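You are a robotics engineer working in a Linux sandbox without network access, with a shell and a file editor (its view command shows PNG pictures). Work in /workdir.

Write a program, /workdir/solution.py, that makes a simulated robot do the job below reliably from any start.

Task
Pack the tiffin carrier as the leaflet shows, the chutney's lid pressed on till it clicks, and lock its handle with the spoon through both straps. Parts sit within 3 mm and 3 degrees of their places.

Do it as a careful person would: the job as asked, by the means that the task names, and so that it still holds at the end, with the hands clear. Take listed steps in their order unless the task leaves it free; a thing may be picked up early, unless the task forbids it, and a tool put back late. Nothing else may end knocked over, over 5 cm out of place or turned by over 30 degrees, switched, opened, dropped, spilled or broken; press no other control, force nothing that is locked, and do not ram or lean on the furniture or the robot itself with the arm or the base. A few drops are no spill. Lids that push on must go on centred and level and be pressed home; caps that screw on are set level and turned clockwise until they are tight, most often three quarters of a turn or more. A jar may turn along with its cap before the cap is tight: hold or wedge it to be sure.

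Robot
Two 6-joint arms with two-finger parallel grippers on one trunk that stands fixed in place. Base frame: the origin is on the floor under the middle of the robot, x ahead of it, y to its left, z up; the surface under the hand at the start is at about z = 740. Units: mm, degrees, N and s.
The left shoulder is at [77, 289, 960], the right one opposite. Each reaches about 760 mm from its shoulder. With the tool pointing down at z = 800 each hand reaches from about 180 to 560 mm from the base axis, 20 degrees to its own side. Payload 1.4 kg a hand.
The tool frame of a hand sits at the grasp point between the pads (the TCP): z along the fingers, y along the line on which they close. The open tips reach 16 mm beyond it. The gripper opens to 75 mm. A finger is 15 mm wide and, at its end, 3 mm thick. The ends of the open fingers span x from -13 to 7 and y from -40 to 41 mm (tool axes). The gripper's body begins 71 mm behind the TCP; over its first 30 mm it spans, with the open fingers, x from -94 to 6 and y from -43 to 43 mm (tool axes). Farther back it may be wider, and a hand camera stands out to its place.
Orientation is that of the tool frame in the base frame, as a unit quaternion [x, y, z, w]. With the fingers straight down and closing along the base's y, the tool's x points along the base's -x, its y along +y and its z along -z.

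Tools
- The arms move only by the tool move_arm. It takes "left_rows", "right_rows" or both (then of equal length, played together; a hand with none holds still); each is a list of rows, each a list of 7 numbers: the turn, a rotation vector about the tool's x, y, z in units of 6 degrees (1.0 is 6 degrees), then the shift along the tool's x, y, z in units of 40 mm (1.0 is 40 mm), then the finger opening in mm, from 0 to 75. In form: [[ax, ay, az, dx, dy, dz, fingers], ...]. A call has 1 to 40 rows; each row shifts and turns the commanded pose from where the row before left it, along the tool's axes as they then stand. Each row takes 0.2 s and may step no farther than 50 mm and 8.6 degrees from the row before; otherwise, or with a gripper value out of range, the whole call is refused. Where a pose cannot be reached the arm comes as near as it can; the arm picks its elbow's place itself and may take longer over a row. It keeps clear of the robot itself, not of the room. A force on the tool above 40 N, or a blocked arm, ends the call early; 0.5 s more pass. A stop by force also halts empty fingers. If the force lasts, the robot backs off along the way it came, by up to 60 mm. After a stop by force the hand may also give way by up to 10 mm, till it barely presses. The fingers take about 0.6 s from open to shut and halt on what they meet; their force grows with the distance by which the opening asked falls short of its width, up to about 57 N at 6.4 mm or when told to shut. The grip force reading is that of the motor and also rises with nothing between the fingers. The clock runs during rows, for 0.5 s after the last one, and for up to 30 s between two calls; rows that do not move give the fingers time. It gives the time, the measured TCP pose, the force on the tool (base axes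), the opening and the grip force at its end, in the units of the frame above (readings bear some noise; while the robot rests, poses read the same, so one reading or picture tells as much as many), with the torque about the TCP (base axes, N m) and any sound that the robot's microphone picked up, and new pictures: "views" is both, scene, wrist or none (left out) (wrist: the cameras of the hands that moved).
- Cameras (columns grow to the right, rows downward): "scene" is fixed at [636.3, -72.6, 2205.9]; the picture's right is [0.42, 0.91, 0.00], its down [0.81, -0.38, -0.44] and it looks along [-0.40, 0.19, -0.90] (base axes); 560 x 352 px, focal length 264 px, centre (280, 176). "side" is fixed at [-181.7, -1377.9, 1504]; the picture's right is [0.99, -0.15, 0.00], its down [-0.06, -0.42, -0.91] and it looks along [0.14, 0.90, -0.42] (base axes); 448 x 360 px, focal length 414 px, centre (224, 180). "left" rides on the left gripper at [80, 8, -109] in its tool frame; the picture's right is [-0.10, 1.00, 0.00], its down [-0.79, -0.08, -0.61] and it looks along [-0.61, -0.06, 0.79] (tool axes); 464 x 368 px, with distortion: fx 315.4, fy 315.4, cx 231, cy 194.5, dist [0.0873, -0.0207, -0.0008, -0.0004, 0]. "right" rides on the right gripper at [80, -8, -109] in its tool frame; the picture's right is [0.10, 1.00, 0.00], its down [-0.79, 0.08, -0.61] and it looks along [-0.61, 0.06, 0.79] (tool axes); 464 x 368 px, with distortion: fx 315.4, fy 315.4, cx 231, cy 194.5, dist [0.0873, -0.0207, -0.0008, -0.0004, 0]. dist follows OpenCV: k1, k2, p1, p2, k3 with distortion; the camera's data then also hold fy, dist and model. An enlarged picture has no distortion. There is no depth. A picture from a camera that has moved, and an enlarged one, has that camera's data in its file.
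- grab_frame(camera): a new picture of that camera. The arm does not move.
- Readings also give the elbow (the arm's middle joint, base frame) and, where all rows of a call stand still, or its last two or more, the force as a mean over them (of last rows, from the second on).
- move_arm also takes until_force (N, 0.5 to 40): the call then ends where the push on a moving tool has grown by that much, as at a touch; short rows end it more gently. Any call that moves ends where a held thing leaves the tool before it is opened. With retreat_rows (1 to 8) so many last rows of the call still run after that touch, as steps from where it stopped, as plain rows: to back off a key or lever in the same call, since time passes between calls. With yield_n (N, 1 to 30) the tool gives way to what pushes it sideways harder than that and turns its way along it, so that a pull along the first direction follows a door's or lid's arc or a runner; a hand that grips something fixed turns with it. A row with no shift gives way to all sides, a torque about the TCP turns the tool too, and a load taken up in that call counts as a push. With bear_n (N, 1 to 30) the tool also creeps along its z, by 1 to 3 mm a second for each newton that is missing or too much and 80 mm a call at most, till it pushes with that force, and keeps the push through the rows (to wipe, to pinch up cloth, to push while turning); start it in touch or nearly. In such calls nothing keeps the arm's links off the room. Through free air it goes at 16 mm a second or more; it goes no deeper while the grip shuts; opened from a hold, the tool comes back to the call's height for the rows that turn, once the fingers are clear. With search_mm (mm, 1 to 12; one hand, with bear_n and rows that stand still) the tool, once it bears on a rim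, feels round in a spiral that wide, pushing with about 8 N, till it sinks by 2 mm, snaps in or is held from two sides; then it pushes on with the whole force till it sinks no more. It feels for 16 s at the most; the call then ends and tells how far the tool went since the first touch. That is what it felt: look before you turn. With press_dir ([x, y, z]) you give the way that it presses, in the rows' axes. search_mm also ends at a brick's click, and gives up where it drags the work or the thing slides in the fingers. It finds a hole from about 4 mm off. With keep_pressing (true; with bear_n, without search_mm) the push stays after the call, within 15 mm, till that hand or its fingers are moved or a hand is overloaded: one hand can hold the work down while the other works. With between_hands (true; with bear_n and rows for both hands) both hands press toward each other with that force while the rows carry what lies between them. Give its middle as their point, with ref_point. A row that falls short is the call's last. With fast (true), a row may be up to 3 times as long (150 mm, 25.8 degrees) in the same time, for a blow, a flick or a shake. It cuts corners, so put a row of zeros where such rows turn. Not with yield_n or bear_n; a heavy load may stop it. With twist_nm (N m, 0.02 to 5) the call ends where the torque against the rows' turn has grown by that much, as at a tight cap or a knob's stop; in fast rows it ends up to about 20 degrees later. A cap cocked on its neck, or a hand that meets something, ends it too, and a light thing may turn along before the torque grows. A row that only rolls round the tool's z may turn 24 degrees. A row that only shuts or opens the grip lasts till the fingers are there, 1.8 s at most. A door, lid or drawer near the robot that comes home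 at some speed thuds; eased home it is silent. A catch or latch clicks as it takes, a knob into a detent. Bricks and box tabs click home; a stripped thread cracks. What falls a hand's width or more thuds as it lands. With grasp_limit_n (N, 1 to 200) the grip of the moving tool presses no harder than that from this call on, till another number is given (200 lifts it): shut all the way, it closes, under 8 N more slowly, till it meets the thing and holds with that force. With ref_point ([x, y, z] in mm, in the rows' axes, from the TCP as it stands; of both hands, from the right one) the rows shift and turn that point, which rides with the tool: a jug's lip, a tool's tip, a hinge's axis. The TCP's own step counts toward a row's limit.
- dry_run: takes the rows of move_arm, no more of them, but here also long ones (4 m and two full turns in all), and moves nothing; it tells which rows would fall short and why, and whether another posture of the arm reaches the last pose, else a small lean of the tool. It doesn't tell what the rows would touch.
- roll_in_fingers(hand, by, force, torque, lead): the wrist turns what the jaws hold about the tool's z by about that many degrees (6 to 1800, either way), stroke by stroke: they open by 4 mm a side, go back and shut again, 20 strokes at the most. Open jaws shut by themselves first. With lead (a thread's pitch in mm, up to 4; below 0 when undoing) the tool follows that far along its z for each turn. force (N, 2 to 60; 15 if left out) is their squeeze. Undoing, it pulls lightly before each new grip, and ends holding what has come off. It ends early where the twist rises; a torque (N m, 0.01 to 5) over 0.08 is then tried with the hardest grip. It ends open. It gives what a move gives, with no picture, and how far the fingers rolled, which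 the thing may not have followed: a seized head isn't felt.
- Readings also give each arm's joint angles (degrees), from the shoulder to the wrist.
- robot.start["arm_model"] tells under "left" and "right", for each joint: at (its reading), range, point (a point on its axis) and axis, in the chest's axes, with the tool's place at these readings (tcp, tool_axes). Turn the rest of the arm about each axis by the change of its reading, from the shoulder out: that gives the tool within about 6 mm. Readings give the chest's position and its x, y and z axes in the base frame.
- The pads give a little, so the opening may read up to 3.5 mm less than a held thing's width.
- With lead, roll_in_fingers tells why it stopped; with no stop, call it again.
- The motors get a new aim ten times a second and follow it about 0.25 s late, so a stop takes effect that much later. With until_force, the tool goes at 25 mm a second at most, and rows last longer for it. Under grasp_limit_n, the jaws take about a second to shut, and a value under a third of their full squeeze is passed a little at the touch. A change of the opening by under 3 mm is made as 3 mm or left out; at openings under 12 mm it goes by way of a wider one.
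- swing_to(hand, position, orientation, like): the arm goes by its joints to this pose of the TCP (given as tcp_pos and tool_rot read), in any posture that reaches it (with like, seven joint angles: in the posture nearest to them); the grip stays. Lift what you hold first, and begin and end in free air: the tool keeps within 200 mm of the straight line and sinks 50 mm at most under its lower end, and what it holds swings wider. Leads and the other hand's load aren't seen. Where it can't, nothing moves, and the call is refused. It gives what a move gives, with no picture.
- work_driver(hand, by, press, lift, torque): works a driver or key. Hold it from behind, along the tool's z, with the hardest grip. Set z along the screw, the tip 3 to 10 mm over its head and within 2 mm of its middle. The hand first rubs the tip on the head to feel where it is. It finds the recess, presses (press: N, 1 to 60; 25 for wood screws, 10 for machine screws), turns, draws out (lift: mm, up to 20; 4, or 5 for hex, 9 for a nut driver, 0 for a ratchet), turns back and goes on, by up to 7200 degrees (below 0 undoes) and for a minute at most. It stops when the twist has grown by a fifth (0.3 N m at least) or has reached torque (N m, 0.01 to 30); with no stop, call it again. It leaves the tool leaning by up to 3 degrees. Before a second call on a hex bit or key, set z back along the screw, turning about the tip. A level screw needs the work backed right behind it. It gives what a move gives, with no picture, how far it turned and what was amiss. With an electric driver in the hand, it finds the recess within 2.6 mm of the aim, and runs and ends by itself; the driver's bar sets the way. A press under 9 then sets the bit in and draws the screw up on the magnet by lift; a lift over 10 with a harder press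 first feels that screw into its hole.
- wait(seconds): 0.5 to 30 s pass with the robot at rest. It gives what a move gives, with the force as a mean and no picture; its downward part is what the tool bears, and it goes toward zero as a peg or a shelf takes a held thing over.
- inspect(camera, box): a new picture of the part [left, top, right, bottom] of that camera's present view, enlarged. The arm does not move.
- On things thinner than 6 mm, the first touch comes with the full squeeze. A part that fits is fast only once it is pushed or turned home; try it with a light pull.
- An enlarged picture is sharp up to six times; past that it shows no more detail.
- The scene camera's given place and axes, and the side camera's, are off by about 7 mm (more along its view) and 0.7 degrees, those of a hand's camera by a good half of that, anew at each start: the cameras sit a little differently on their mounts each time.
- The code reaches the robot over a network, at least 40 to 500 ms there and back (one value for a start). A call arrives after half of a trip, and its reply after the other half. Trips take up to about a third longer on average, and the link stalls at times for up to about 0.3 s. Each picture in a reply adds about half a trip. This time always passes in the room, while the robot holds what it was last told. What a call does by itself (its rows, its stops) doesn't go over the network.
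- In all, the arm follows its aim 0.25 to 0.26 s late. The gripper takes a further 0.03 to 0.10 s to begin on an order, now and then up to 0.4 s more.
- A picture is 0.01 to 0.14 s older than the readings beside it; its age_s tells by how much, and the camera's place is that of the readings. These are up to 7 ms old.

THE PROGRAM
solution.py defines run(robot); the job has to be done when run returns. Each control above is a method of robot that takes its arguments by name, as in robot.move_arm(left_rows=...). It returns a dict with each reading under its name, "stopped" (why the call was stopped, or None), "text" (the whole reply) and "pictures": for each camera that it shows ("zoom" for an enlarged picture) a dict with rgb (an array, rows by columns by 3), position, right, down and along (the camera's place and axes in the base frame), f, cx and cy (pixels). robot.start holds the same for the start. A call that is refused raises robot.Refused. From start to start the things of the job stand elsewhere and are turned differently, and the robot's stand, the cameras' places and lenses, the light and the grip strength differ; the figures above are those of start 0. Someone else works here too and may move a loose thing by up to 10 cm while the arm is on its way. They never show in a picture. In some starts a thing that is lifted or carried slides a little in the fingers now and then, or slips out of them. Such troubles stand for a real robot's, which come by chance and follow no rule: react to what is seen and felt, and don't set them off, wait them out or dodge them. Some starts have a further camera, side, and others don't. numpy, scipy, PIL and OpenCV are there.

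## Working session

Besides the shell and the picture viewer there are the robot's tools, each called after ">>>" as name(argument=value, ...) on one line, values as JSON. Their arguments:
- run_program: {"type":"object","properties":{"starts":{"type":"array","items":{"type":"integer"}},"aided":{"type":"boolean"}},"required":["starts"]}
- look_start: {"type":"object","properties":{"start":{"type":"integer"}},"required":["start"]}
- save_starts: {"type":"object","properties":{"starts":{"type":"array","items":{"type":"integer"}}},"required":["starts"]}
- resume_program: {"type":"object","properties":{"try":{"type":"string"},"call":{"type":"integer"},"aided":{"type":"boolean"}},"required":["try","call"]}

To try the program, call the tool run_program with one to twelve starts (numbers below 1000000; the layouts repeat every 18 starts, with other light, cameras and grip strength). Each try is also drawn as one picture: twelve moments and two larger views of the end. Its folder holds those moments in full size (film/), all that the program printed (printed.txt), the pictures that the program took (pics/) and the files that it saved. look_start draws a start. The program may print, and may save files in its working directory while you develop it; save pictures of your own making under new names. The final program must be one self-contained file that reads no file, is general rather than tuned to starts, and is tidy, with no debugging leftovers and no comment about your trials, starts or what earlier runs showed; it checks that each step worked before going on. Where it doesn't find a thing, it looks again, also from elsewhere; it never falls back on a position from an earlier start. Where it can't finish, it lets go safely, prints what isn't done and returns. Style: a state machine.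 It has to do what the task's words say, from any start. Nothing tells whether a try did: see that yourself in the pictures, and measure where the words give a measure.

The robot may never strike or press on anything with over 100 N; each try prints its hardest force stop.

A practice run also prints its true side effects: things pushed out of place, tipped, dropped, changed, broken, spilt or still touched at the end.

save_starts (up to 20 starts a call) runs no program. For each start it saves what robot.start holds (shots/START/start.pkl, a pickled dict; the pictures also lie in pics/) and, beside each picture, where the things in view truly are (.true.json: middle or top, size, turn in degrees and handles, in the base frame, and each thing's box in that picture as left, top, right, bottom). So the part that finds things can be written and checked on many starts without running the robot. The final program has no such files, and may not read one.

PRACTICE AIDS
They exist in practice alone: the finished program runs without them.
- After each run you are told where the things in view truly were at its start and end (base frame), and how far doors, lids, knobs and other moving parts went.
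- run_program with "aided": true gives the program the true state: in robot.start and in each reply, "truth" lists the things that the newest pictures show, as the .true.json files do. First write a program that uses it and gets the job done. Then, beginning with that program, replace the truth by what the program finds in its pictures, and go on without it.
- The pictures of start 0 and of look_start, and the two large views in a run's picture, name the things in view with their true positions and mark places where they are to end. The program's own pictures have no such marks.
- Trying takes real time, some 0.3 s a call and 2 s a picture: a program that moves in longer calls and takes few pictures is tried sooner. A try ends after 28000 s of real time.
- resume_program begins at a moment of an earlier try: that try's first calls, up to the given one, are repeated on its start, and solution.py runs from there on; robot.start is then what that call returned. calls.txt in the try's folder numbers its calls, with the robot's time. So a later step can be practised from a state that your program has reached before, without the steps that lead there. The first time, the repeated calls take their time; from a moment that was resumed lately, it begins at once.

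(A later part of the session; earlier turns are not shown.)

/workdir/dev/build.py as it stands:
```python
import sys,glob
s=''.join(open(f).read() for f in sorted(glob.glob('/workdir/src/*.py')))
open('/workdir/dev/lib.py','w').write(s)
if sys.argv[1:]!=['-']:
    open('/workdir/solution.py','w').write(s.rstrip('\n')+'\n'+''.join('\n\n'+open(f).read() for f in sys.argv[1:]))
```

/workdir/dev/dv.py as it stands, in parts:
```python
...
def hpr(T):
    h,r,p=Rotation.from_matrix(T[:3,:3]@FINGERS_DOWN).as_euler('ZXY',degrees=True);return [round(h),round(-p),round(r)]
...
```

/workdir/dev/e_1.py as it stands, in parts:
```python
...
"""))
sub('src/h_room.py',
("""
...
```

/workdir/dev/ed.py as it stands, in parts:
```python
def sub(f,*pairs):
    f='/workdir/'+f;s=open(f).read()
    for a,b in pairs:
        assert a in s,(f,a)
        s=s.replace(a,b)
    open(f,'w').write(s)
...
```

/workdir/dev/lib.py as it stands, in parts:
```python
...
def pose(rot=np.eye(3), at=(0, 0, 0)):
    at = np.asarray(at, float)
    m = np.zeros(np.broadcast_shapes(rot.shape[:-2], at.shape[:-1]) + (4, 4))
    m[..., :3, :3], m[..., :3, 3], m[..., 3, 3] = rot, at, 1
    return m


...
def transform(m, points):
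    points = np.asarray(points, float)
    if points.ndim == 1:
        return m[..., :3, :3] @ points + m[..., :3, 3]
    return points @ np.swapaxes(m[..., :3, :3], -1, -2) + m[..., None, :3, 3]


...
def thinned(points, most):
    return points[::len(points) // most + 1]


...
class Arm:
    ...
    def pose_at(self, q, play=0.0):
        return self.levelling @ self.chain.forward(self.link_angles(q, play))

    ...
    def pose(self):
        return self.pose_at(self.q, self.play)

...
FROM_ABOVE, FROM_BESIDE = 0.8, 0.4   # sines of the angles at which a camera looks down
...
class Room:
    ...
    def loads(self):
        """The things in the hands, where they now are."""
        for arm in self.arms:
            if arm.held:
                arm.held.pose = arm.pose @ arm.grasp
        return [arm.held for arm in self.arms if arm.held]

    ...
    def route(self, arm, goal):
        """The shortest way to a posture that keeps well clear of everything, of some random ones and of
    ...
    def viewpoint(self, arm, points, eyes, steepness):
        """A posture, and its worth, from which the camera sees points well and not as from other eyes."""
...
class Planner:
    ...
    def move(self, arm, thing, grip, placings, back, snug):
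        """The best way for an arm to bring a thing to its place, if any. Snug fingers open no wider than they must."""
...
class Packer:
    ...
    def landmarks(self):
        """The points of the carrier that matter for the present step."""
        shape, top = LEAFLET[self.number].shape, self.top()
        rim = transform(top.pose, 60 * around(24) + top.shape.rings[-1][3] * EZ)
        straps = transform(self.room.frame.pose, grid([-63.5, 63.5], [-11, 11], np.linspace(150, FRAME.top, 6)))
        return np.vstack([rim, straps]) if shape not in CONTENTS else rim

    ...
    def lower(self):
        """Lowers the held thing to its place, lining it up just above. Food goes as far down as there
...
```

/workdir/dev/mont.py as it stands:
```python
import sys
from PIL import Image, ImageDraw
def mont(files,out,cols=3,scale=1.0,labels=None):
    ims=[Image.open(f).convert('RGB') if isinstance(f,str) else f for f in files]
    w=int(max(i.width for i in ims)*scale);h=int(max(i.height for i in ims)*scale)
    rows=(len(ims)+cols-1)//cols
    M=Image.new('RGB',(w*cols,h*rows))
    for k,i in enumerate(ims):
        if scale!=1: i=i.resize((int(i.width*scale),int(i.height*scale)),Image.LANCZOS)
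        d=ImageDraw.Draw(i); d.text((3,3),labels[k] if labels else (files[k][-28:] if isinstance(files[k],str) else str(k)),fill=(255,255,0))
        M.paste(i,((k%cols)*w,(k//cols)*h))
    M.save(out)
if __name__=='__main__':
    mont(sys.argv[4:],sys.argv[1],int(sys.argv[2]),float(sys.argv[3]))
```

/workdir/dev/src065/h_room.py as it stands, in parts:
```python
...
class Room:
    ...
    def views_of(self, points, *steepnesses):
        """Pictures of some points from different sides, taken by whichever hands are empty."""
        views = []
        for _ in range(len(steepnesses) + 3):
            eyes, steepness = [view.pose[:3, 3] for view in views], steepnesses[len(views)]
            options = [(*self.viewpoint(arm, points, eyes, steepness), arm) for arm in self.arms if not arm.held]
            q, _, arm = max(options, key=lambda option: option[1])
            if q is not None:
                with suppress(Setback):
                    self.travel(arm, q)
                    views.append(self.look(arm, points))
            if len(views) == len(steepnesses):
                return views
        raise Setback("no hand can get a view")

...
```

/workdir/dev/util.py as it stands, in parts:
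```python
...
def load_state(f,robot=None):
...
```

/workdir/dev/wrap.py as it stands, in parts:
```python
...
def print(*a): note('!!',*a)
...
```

```bash
cd /workdir/runs && cat > ../dev/tr.sh <<'EOF'
#!/bin/bash
awk -v a=$2 -v b=$3 '$1>=a && $1<=b' /workdir/runs/$1/trace.txt | sed 's/\(seen [0-9.]*\).*/\1/; s/ -- \([a-z_]*\) .*/ -- \1/' | cut -c1-125
EOF
chmod +x ../dev/tr.sh; for s in 137 142; do grep '==\|!!' 065_start$s/trace.txt | cut -c1-70 | grep -v move_arm | awk '{$1="";$2="";printf "%s |",$0}'; echo; echo; done; ../dev/tr.sh 065_start137 470 492; echo;  ../dev/tr.sh 065_start146 115 139; echo; ../dev/tr.sh 065_start145 150 166
```

```text
  MOVE 0 tin l 50,30,0 -93,30,0 m-0.4 |  PLACED [0 -0.7 -0.6] t0.4 |  MOVE 2 paddu l 40,5,-10 2,5,-10 m-5.1 |  PLACED [0.5 1.7 -0.1] t0.0 [1] |  MOVE 1 paddu r -10,0,10 -38,0,10 m-5.2 |  OFF [-1.5 4.7 -1.1] t0.0 |  NUDGE 1 paddu l -28,10,10 -28,10,10 m-11.2 |  PLACED [0.2 -1.1 -0.5] t0.0 |  MOVE 4 paddu r -80,10,0 100,10,0 m-0.2 RELAY |  MOVE 4 paddu l -60,25,-10 -48,25,-10 m-4.8 |  OFF [1.5 -1.3 -0.5] t0.0 [3] |  MOVE 3 paddu r -40,25,10 17,25,10 m-4.7 |  OFF [0.5 -1.7 -0.5] t0.0 |  MOVE 5 tin l 0,25,0 -88,25,0 m-0.3 |  OFF [-1 2.1 2.5] t1.8 |  MOVE 5 tin l -88,24,2 -88,25,0 m-3.3 |  Setback: the tin is held up |  OFF [1.9 2.1 2.8] t2.5 |  MOVE 5 tin r 75,24,-2 73,25,0 m-3.3 |  PLACED [-0.8 0.1 0.8] t0.8 |  MOVE 7 idli l -10,40,0 -97,40,0 m-10.6 |  PLACED [0.1 -0.1 0.4] t0.0 [6] |  MOVE 6 idli r -60,40,0 63,40,0 m-10.4 |  PLACED [0.8 0 0.] t0.0 |  MOVE 8 idli r -10,40,0 -17,40,0 m-2.1 |  PLACED [0.7 0.1 -1.] t0.0 |  MOVE 9 tin l 90,25,0 23,25,0 m-0.3 |  PLACED [0.4 0.7 0.4] t1.0 |  MOVE 10 chutney cup l -80,25,0 -17,25,0 m-0.7 |  OFF [1.7 -1 -0.9] t0.4 |  NUDGE 10 chutney cup l -17,25,0 -17,25,0 m-3.0 |  PLACED [1.1 -0.4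 -1.] t0.8 |  MOVE 12 laddu l -100,15,-5 23,15,-5 m-3.3 |  OFF [1.1 -2.6 0.7] t0.0 [11] |  NUDGE 12 laddu l 13,5,-10 13,5,-10 m-8.8 |  OFF [3.3 -1.3 0.1] t0.0 [11] |  NUDGE 12 laddu l 13,10,-10 13,10,-10 m-10.2 |  OFF [1.6 1.2 0.3] t0.0 [11] |  MOVE 11 laddu r -20,45,0 103,45,0 m-2.3 |  PLACED [-0.6 -0.3 -0.2] t0.0 |  MOVE 13 chutney lid l -60,25,0 -17,25,0 m-1.5 |  PLACED [-0.4 -0.1 2.] t1.2 [12] |  PLACED [1.6 0.2 -0.4] t1.0 [12] |  NUDGE 12 laddu l 13,5,-10 13,5,-10 m-8.3 |  PLACED [-0.3 -0.1 1.4] t0.0 |  MOVE 14 lid l 80,-5,0 78,-5,0 m-1.0 |  PLACED [-0.2 -0.7 -0.2] t0.8 |  MOVE 15 handle l 5,45,-20 0,45,-20 m-1.0 RELAY |  MOVE 15 handle l 0,5,-20 73,5,-20 m-0.4 |  Setback: no hand can get a view |  PLACED [-0.4 1.5 -0.4] t0.9 |  MOVE 16 spoon r -91,0,20 -60,0,20 m-3.5 RELAY |  MOVE 16 spoon r 120,4,0 74,5,0 m-1.7 |  PLACED [-0.4 -1.1 0.5] t1.1 |  The carrier is packed and locked. |

  MOVE 0 tin l 30,20,0 -95,20,0 m-0.3 |  PLACED [0.3 -0.5 -1.3] t0.9 |  MOVE 1 paddu r -10,0,15 -11,0,15 m-6.6 |  PLACED [0.2 0.7 -0.3] t0.0 |  MOVE 2 paddu r 10,10,0 60,10,0 m-0.2 RELAY |  MOVE 2 paddu l -110,0,-10 24,0,-10 m-4.5 |  PLACED [-0.4 -0.8 0.5] t0.0 |  MOVE 3 paddu r -40,30,10 29,30,10 m-4.9 |  OFF [-0.9 -4.6 0.] t0.0 |  NUDGE 3 paddu r 29,30,10 29,30,10 m-9.6 |  PLACED [0.3 0.4 -0.1] t0.0 |  MOVE 4 paddu r -70,-5,0 120,-5,0 m-0.3 RELAY |  MOVE 4 paddu l -100,25,-10 -36,25,-10 m-5.3 |  PLACED [0 -0.9 -0.5] t0.0 |  MOVE 5 tin l 20,20,0 -86,20,0 m-0.3 |  OFF [1.3 -0.2 1.7] t0.1 |  MOVE 5 tin l -86,20,0 -86,20,0 m-3.3 |  OFF [1.5 1.3 3.] t2.0 |  MOVE 5 tin l -85,22,1 -86,20,0 m-3.3 |  PLACED [1.2 0.1 1.6] t0.9 |  MOVE 6 idli l 20,10,-4 -71,10,-4 m-8.3 |  PLACED [-0.7 1.5 -0.8] t0.0 |  MOVE 7 idli l -20,40,0 -76,40,0 m-14.3 |  PLACED [0 0.3 -1.2] t0.0 [6] |  NUDGE 6 idli l -71,10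,-4 -71,10,-4 m-11.7 |  PLACED [-0.8 -0.8 -0.6] t0.0 |  MOVE 8 idli r -70,30,0 4,30,0 m-2.0 |  OFF [-1.3 -5.4 -0.8] t0.0 [6, 7] |  NUDGE 6 idli l -71,10,-4 -71,10,-4 m-17.2 |  OFF [0.1 -1.7 -0.4] t0.0 |  NUDGE 6 idli l -71,10,-4 -71,10,-4 m-14.7 |  OFF [-0.2 2.1 -0.6] t0.0 |  NUDGE 6 idli l -71,10,-4 -71,10,-4 m-10.7 |  PLACED [-0.1 0 -0.8] t0.0 |  NUDGE 7 idli r 74,10,0 74,10,0 m-14.9 |  OFF [2.1 0.9 -0.7] t0.0 |  NUDGE 7 idli l 74,5,-4 74,5,-4 m-15.4 |  OFF [0.6 -1.4 -0.3] t0.0 |  NUDGE 7 idli l 74,5,-4 74,5,-4 m-19.3 |  PLACED [0 -0.7 -0.5] t0.0 |  NUDGE 8 idli l 4,25,0 4,25,0 m-6.9 |  OFF [0.3 2.4 -1.2] t0.0 |  NUDGE 8 idli l 4,35,0 4,35,0 m-9.2 |  OFF [2 -0.1 -1.3] t0.0 |  NUDGE 8 idli l 4,30,0 4,30,0 m-8.3 |  OFF [1.2 0.4 -1.5] t0.0 |  MOVE 9 tin l -40,20,0 -86,20,0 m-0.3 |  PLACED [0 0.2 0.4] t0.8 |  MOVE 10 chutney cup l -70,25,0 -1,25,0 m-0.7 |  PLACED [0.4 -0.3 -1.5] t0.4 |  MOVE 11 laddu r -20,45,0 109,45,0 m-4.6 |  PLACED [0 0 0.1] t0.0 |  MOVE 12 laddu r 10,40,0 55,40,0 m-0.7 RELAY |  MOVE 12 laddu l -105,40,0 -111,40,0 m-2.0 |  PLACED [1 -0.4 -0.2] t0.0 |  MOVE 13 chutney lid l -50,25,0 -1,25,0 m-1.5 |  PLACED [-0.1 0.1 1.4] t0.4 |  PLACED [0.9 0.1 -0.8] t0.5 |  MOVE 14 lid l 70,0,0 79,0,0 m-1.1 |  Setback: no hand can get a view |  PLACED [0.3 0.1 -0.] t1.1 |  MOVE 15 handle l -113,20,30 -86,20,30 m-0.6 |  PLACED [-0.2 0.8 1.2] t0.3 |  MOVE 16 spoon r 85,10,-4 94,10,-4 m-2.7 |  PLACED [1.5 0.7 -1.1] t0.7 |  The carrier is packed and locked. |

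471 F88 tin [114] [496.4 11.2 919.8] d [0 0.3 -0.1 0 0 0.] sup 0.97 seen 0.32
471 -- lower
475 F89 frame [115] [501.6 9.7 739.3] d [5.4 0.7 0.5 0 0 0.2] sup 0.98 seen 0.42
475 F90 frame [116] [502.1 9 739.1] d [5.9 0 0.2 0 0 -0.3] sup 0.97 seen 0.58
475 F91 tin [115, 116] [492.6 13 917.] d [-3.8 1.8 -2.8 -0.8 0.4 1.1] sup 0.94 seen 1.20
483 settle l [440.9 9.8 959.1] [-0.4 -0.1 0.8 0.1 -0.1 0.3] F [-5.1 2.7 -3.4]
487 settle l [440.5 9.7 942.2] [0.9 -1.6 1.3 -0.4 -0.3 -0.] F [3.5 -2.7 2.1]
491 settle l [440.5 9.7 924.6] [2.8 -4.1 15.5 -1.7 -1.6 -0.1] F [2.3 -0.1 7.1]
491 !! Setback: the tin is held up
491 -- recover
492 fingers l (0.0, 200) 2.9 53.3

115 fingers l (0, 200) 2.7 53.7
117 settle l [348.5 204.8 823.5] [-0.2 -0.3 -1.1 0 0.4 0.1] F [0.5 0.3 -3.7]
118 settle l [344.9 201.2 848.5] [-0.4 0.1 -1.9 -0.2 0.1 -0.] F [-0.2 1.1 -3.3]
119 F2 tin [52] [310.3 248.9 801.4] d [-1.1 -1.1 -0.3 -0.1 0.4 0.] sup 1.00 seen 0.30
119 -- sight
122 F3 frame [53] [415.2 -37.8 739.7] d [-0.5 -0.5 -0.5 0 0 -0.5] sup 0.97 seen 0.43
122 -- bring
125 F4 tin [54] [413.9 -35.2 914.2] d [0.1 -0.1 0.5 0 -0.1 0.] sup 0.91 seen 0.30
125 -- lower
130 F5 frame [55] [416 -38.7 739.1] d [0.7 -0.8 -0.6 0 0 0.3] sup 0.97 seen 0.69
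130 F6 frame [56] [416.1 -35.5 739.] d [0.8 2.4 -0.7 0 0 0.3] sup 0.97 seen 0.57
130 F7 tin [55, 56] [413.8 -36 913.3] d [-0.2 -0.8 -0.9 -1 -0.3 -0.1] sup 0.99 seen 1.06
134 settle l [358.3 -26.2 959.9] [-0.1 0.5 -0.7 0.2 0.1 -0.3] F [3 -3.1 0.]
138 settle l [358.2 -25.7 941.2] [-1 0.6 4.7 -0.2 -0.2 0.1] F [0.6 -1.5 3.5]
138 !! Setback: the tin is held up
138 -- recover
139 fingers l (0.0, 200) 2.7 53.7

150 settle l [364.6 245.7 785.3] [-0.4 0.1 -1 0 0 0.] F [0.6 -0.6 -1.5]
151 fingers l (0, 200) 2.2 55.0
153 settle l [357.6 247.9 823.] [1.9 0.7 1.1 -0.1 -0.3 0.2] F [1 0 -2.5]
154 settle l [354 249.6 849.3] [-2.1 0.2 -1.7 0 0.2 0.2] F [-1.1 0 -2.7]
155 F6 tin [58] [376.8 302.8 803.9] d [-0.4 -0.2 0.3 -0.2 -0.5 -0.] sup 0.98 seen 0.36
155 -- sight
157 F7 frame [59] [398 54.6 740.2] d [-0.8 -0.3 -0.2 0 0 -2.1] sup 0.94 seen 0.43
157 -- bring
160 F8 tin [60] [396.2 54.8 921.3] d [-0.2 -0.2 -0.2 0.2 0 -0.] sup 0.98 seen 0.36
160 -- lower
164 F9 frame [61] [397.9 55.2 739.8] d [0 0.6 -0.4 0 0 -0.5] sup 0.98 seen 0.50
164 F10 frame [62] [400.6 54.1 740.] d [2.6 -0.5 -0.3 0 0 -1.] sup 0.97 seen 0.66
164 F11 tin [61, 62] [395.5 55.8 920.6] d [-0.7 1 -0.7 0.1 -0.1 0.3] sup 0.94 seen 1.19
165 !! Setback: the right arm was stopped: out of reach
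165 -- recover
166 fingers l (0.0, 200) 2.2 54.9
```

```bash
cd /workdir/dev && export OMP_NUM_THREADS=1 OPENBLAS_NUM_THREADS=1 && ./tr.sh 065_start137 1211 1230 | grep -v settle | cut -c1-60;  ./tr.sh 065_start142 1400 1405 | grep -v settle| cut -c1-60; ./tr.sh 065_start144 915 920 | grep -v settle| cut -c1-60; cat > t65.py <<'EOF'
from dv import *
for run,call in (('065_start137',1216),('065_start142',1405),('065_start144',920)):
    f=[f for f in sorted(glob.glob(f'/workdir/runs/{run}/state*lower.pkl')) if int(f.split('state')[1][:4])<=call][-1]
    p,_=load_state(f);room=p.room;thing,=room.loads()
    points = np.vstack([p.landmarks(), thinned(thing.skin, 24)])
    arm=p.move.arm.twin;print(f[-30:],arm.side,arm.q,hpr(p.move.arm.pose));eyes=[]
    for i in range(6):
        t=time.time();q,w=room.viewpoint(arm,points,eyes,(FROM_ABOVE,FROM_BESIDE)[len(eyes)>0])
        try: r=q is not None and len(room.route(arm,q))
        except Setback: r='no route'
        print('  ',q,round(w,2),q is not None and (arm.pose_at(q)@arm.mount)[:3,3],r,round(time.time()-t))
        if r and r!='no route' and not eyes: arm.q=q;eyes=[(arm.pose_at(q)@arm.mount)[:3,3]]
EOF
timeout 550 python3 t65.py
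```

```text
1211 F268 lid [238] [503.5 9.8 867.7] d [2.3 0.2 0 0 0 0.] s
1211 -- bring
1214 F269 handle [239] [504.1 9.4 917.] d [0.5 0.2 0 -0.1 -0
1214 -- lower
1216 !! Setback: no hand can get a view
1216 -- recover
1217 fingers l (8.0, 200) 16.8 46.5
1221 -- sight
1223 F270 lid [241] [503.3 9.8 867.7] d [-0.1 0 0 0 0 0.] su
1223 -- bring
1226 F271 handle [242] [505.1 8.1 918.4] d [0.6 -0.2 -0.1 -0
1226 -- lower
1230 F272 frame [243] [502 9.6 737.6] d [-1.8 0.1 -0.6 0 0 -
1230 F273 frame [244] [501.3 9 739.5] d [-2.5 -0.5 1.4 0 0 -
1230 F274 handle [243, 244] [506.8 8.3 918.5] d [1.7 0.2 0.1
1401 F299 tin [253] [483.9 9.8 826.5] d [-0.1 1 -0.1 0 0 0.]
1401 -- bring
1403 F300 lid [254] [485.2 10.4 922.9] d [0.1 0.1 0.6 0.2 -0
1403 -- lower
1405 !! Setback: no hand can get a view
1405 -- recover
915 F195 tin [192] [396.6 47 827.] d [0.9 0.6 -0.1 0 0 -0.] 
915 -- bring
918 F196 lid [193] [395.4 49.7 918.8] d [0 0.1 0 0 0.1 0.] s
918 -- lower
920 !! Setback: no hand can get a view
920 -- recover
5_start137/state1214_lower.pkl right [-25.17 -10.17  90.53  59.81  89.68  -0.1 ] [73, 5, -20]
   [ -6.85  47.92  68.8   83.01  13.66 100.71] 0.43 [ 555.52 -259.91 1100.3 ] 1 1
   [ 51.05  10.86 157.53 -61.51 119.65 101.99] 0.64 [226.8   32.14 959.17] no route 11
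   [ 59.79  12.78 152.07 -55.06 135.58  78.79] 0.69 [214.34  51.88 902.44] no route 10
   [ 54.74  -2.2  147.06 -27.16 125.11  61.69] 0.94 [208.15   6.07 916.62] no route 10
   [ 63.59  17.77 135.3  -31.33 149.44  86.6 ] 0.71 [243.06  99.06 899.6 ] no route 11
   [ 66.81  35.92  91.27  33.04 160.99  25.77] 0.87 [230.56   7.11 900.97] no route 12
5_start142/state1403_lower.pkl right [-24.87 -10.08  90.12  60.21  89.97   0.2 ] [79, 0, 0]
   [ 2.83 63.44 64.34 73.7   5.46 68.02] 0.7 [ 492.16 -206.27 1021.31] 1 1
   [ 56.55 -16.68 151.33 -13.99 120.4   67.32] 0.94 [158.25 -21.04 949.28] no route 11
   [ 49.27 -38.7  166.68 -16.18 103.93 108.19] 0.95 [ 135.34  -48.11 1037.41] no route 11
   [ 68.34  16.17 108.07  28.53 148.47  42.56] 0.77 [181.65   0.91 930.3 ] no route 11
   [ 41.47 -15.32 164.75 -39.1   98.    68.79] 1.08 [171.39 -58.08 939.37] no route 11
   [ 69.75  14.11 111.74  26.99 148.93  97.3 ] 1.05 [187.3  103.02 941.56] no route 12
5_start144/state0918_lower.pkl right [-24.8   -9.99  90.09  59.79  90.3    0.01] [69, 0, 0]
   [14.71 49.61 56.81 82.62 32.31 11.7 ] 0.72 [ 365.24 -157.38 1044.81] 1 1
   [ 76.92 -17.37 121.9   44.59 128.21  58.69] 0.84 [  55.02  -64.67 1022.28] no route 9
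   [ 87.96  -4.6  139.91  13.18 155.81 -19.83] 0.71 [ 124.11 -154.18  983.51] no route 9
   [ 90.78  25.54  90.59  74.42 151.69 104.79] 0.76 [ 31.23  73.49 938.17] no route 8
   [ 84.36 -19.4  157.74 -11.16 143.1   99.48] 0.92 [ 47.72  12.45 963.28] no route 9
   [  10.42   14.13  113.14   32.27   29.26 -104.38] 0.83 [ 469.98 -228.07  944.61] 2 1
```

```bash
cd /workdir && python3 - <<'EOF'
import sys; sys.path.insert(0,'dev')
from ed import *
sub('src/h_room.py',("""        views = []
        for _ in range(len(steepnesses) + 3):
            eyes, steepness = [view.pose[:3, 3] for view in views], steepnesses[len(views)]
""","""        views, eyes = [], []
        for _ in range(len(steepnesses) + 3):
            steepness = steepnesses[len(views)]
"""),("""            if q is not None:
                with suppress(Setback):
""","""            if q is not None:
                eyes.append(transform(arm.pose_at(q), arm.mount[:3, 3]))
                with suppress(Setback):
"""))
EOF
dev/tr.sh 065_start138 1355 1850 | grep '==\|!!\| -- ' | cut -c1-70 | tr '\n' '|'; echo; dev/tr.sh 065_start138 1590 1625 | cut -c1-110; dev/tr.sh 065_start138 1835 1850
```

```text
1370 !! Setback: the spoon is not where it was|1370 -- recover|1376 -- put_aside|1376 -- bring|1379 -- lower|1393 -- release|1397 -- choose|1397 -- search|1403 -- review|1461 -- choose|1461 -- plan|1461 == MOVE 16 spoon r 150,1,4 -77,0,4 m-4.0 |1478 -- sight|1481 -- bring|1489 !! Setback: the spoon has slid in the fingers|1489 -- recover|1492 -- put_aside|1492 -- bring|1495 -- lower|1502 -- release|1506 -- choose|1506 -- search|1512 -- review|1568 -- choose|1568 -- plan|1568 == MOVE 16 spoon r 150,1,4 -77,0,4 m-3.7 |1586 -- sight|1589 -- bring|1598 -- thread|1606 !! Setback: the right arm cannot reach there|1606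 -- recover|1611 -- put_aside|1611 -- bring|1614 -- lower|1623 -- release|1627 -- choose|1627 -- search|1633 -- review|1685 -- choose|1685 -- plan|1685 == MOVE 16 spoon r 150,1,4 -77,0,4 m-3.9 |1702 -- sight|1705 -- bring|1713 -- thread|1832 -- release|1836 -- choose|1836 -- check|1840 == PLACED [-1.5 -1.3 -0.7] t0.6 |1840 -- choose|1841 -- report|1841 !! The carrier is packed and locked.|
1597 F396 frame [339] [489.2 7.9 739.1] d [-1.1 -0.4 -0.1 0 0 -0.] sup 0.98 seen 0.24
1597 F397 frame [340] [490.3 8.7 739.1] d [0 0.3 -0.1 0 0 0.1] sup 1.00 seen 0.11
1597 F398 spoon [339, 340] [534.3 -167.2 881.] d [0.2 -0.3 -5.3 -3 -1.1 -0.] sup 0.96 seen 1.47
1598 -- thread
1602 settle r [550.8 -255.1 906.8] [18.4 -0.1 1.8 -0.1 -4.4 0.1] F [4.5 0.5 -0.4]
1606 F399 frame [341] [489.9 8.5 739.6] d [-0.4 0.1 0.4 0 0 -0.1] sup 0.98 seen 0.19
1606 F400 frame [342] [491.1 8 738.6] d [0.8 -0.4 -0.7 0 0 -0.1] sup 0.97 seen 0.21
1606 F401 spoon [341, 342] [549.3 -156.5 889.5] d [0.9 1.7 -2.7 -1.5 -0.5 -0.6] sup 0.90 seen 0.51
1606 !! Setback: the right arm cannot reach there
1606 -- recover
1607 fingers r (18.0, 200) 26.5 45.3
1609 settle r [552.8 -263 902.2] [0.5 0.2 2.5 0.3 -0.4 0.1] F [8.9 0.2 1.2]
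1611 -- put_aside
1611 -- bring
1614 F402 spoon [343] [370.4 -37 806.8] d [1 1.7 -0.2 0.6 -0.4 1.] sup 0.92 seen 0.28
1614 -- lower
1616 settle r [282.7 11.6 812.4] [-0.7 -0.4 -1.6 -0.1 -0.2 0.2] F [-1.5 -2.6 0.7]
1618 settle r [282.3 11.4 791.2] [-0.2 -0.5 -1.2 -0.3 -0.1 0.1] F [-0.4 -1.5 -0.2]
1620 settle r [282.7 11.6 771.7] [-0.8 -0.8 0 -0.6 -0.1 0.2] F [0 -1.9 -0.1]
1621 settle r [282.7 11.6 771.7] [-0.5 -0.3 -1.4 -0.2 -0.3 0.2] F [2.1 4 -1.7]
1623 settle r [282.7 11.6 762.2] [-0.7 -1 0.7 -0.3 -0.1 0.6] F [-0.2 -0.1 0.7]
1623 -- release
1624 fingers r (38,) 38.5 0.0
1625 settle r [282.1 10.5 782.9] [-1 -0.6 -2 -0.1 0.2 0.] F [0.3 0.8 -1.1]
1835 settle r [510.6 -90 944.3] [0 0.3 -0.2 0 0.2 -0.] F [-5.1 -1.4 -2.1]
1836 fingers r (75,) 74.9 0.0
1836 -- choose
1836 -- check
1840 F447 frame [398] [490.2 8.4 739.6] d [0 -0.5 0.1 0 0 -0.3] sup 0.95 seen 0.56
1840 F448 frame [399] [489.9 8.9 739.2] d [-0.4 0.5 -0.4 0 0 -0.4] sup 0.94 seen 0.45
1840 F449 frame [398, 399] [490.2 8.4 739.6] d [0 0 0 0 0 -0.4] sup 0.95 seen 1.00
1840 F450 spoon [398, 399] [488.6 9.6 888.9] d [-0.6 1.6 -0.7 -0.2 -0.6 -0.2] sup 0.98 seen 1.47
1840 == PLACED [-1.5 -1.3 -0.7] t0.6 
1840 -- choose
1841 -- report
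1841 !! The carrier is packed and locked.
```

```bash
cd /workdir; ls; ls runs | tail -15; wc -l src/*.py; cat dev/b.sh
```

```text
__pycache__
dev
pics
runs
shots
solution.py
src
start0
063_start135
063_start136
064_start129
065_start137
065_start138
065_start139
065_start140
065_start141
065_start142
065_start143
065_start144
065_start145
065_start146
065_start147
065_start148
   119 src/a_geometry.py
   131 src/b_shapes.py
    85 src/bb_parts.py
   314 src/c_arm.py
    83 src/d_view.py
   109 src/e_fit.py
   137 src/f_calibrate.py
   182 src/g_find.py
   286 src/h_room.py
   283 src/i_plan.py
   109 src/j_hands.py
   571 src/k_packer.py
  2409 total
#!/bin/bash
cd /workdir; [ -n "$1" ] && echo "$1" > dev/cfg.json; python3 dev/build.py dev/util.py dev/e9.py dev/wrap.py && python3 -m py_compile solution.py
```

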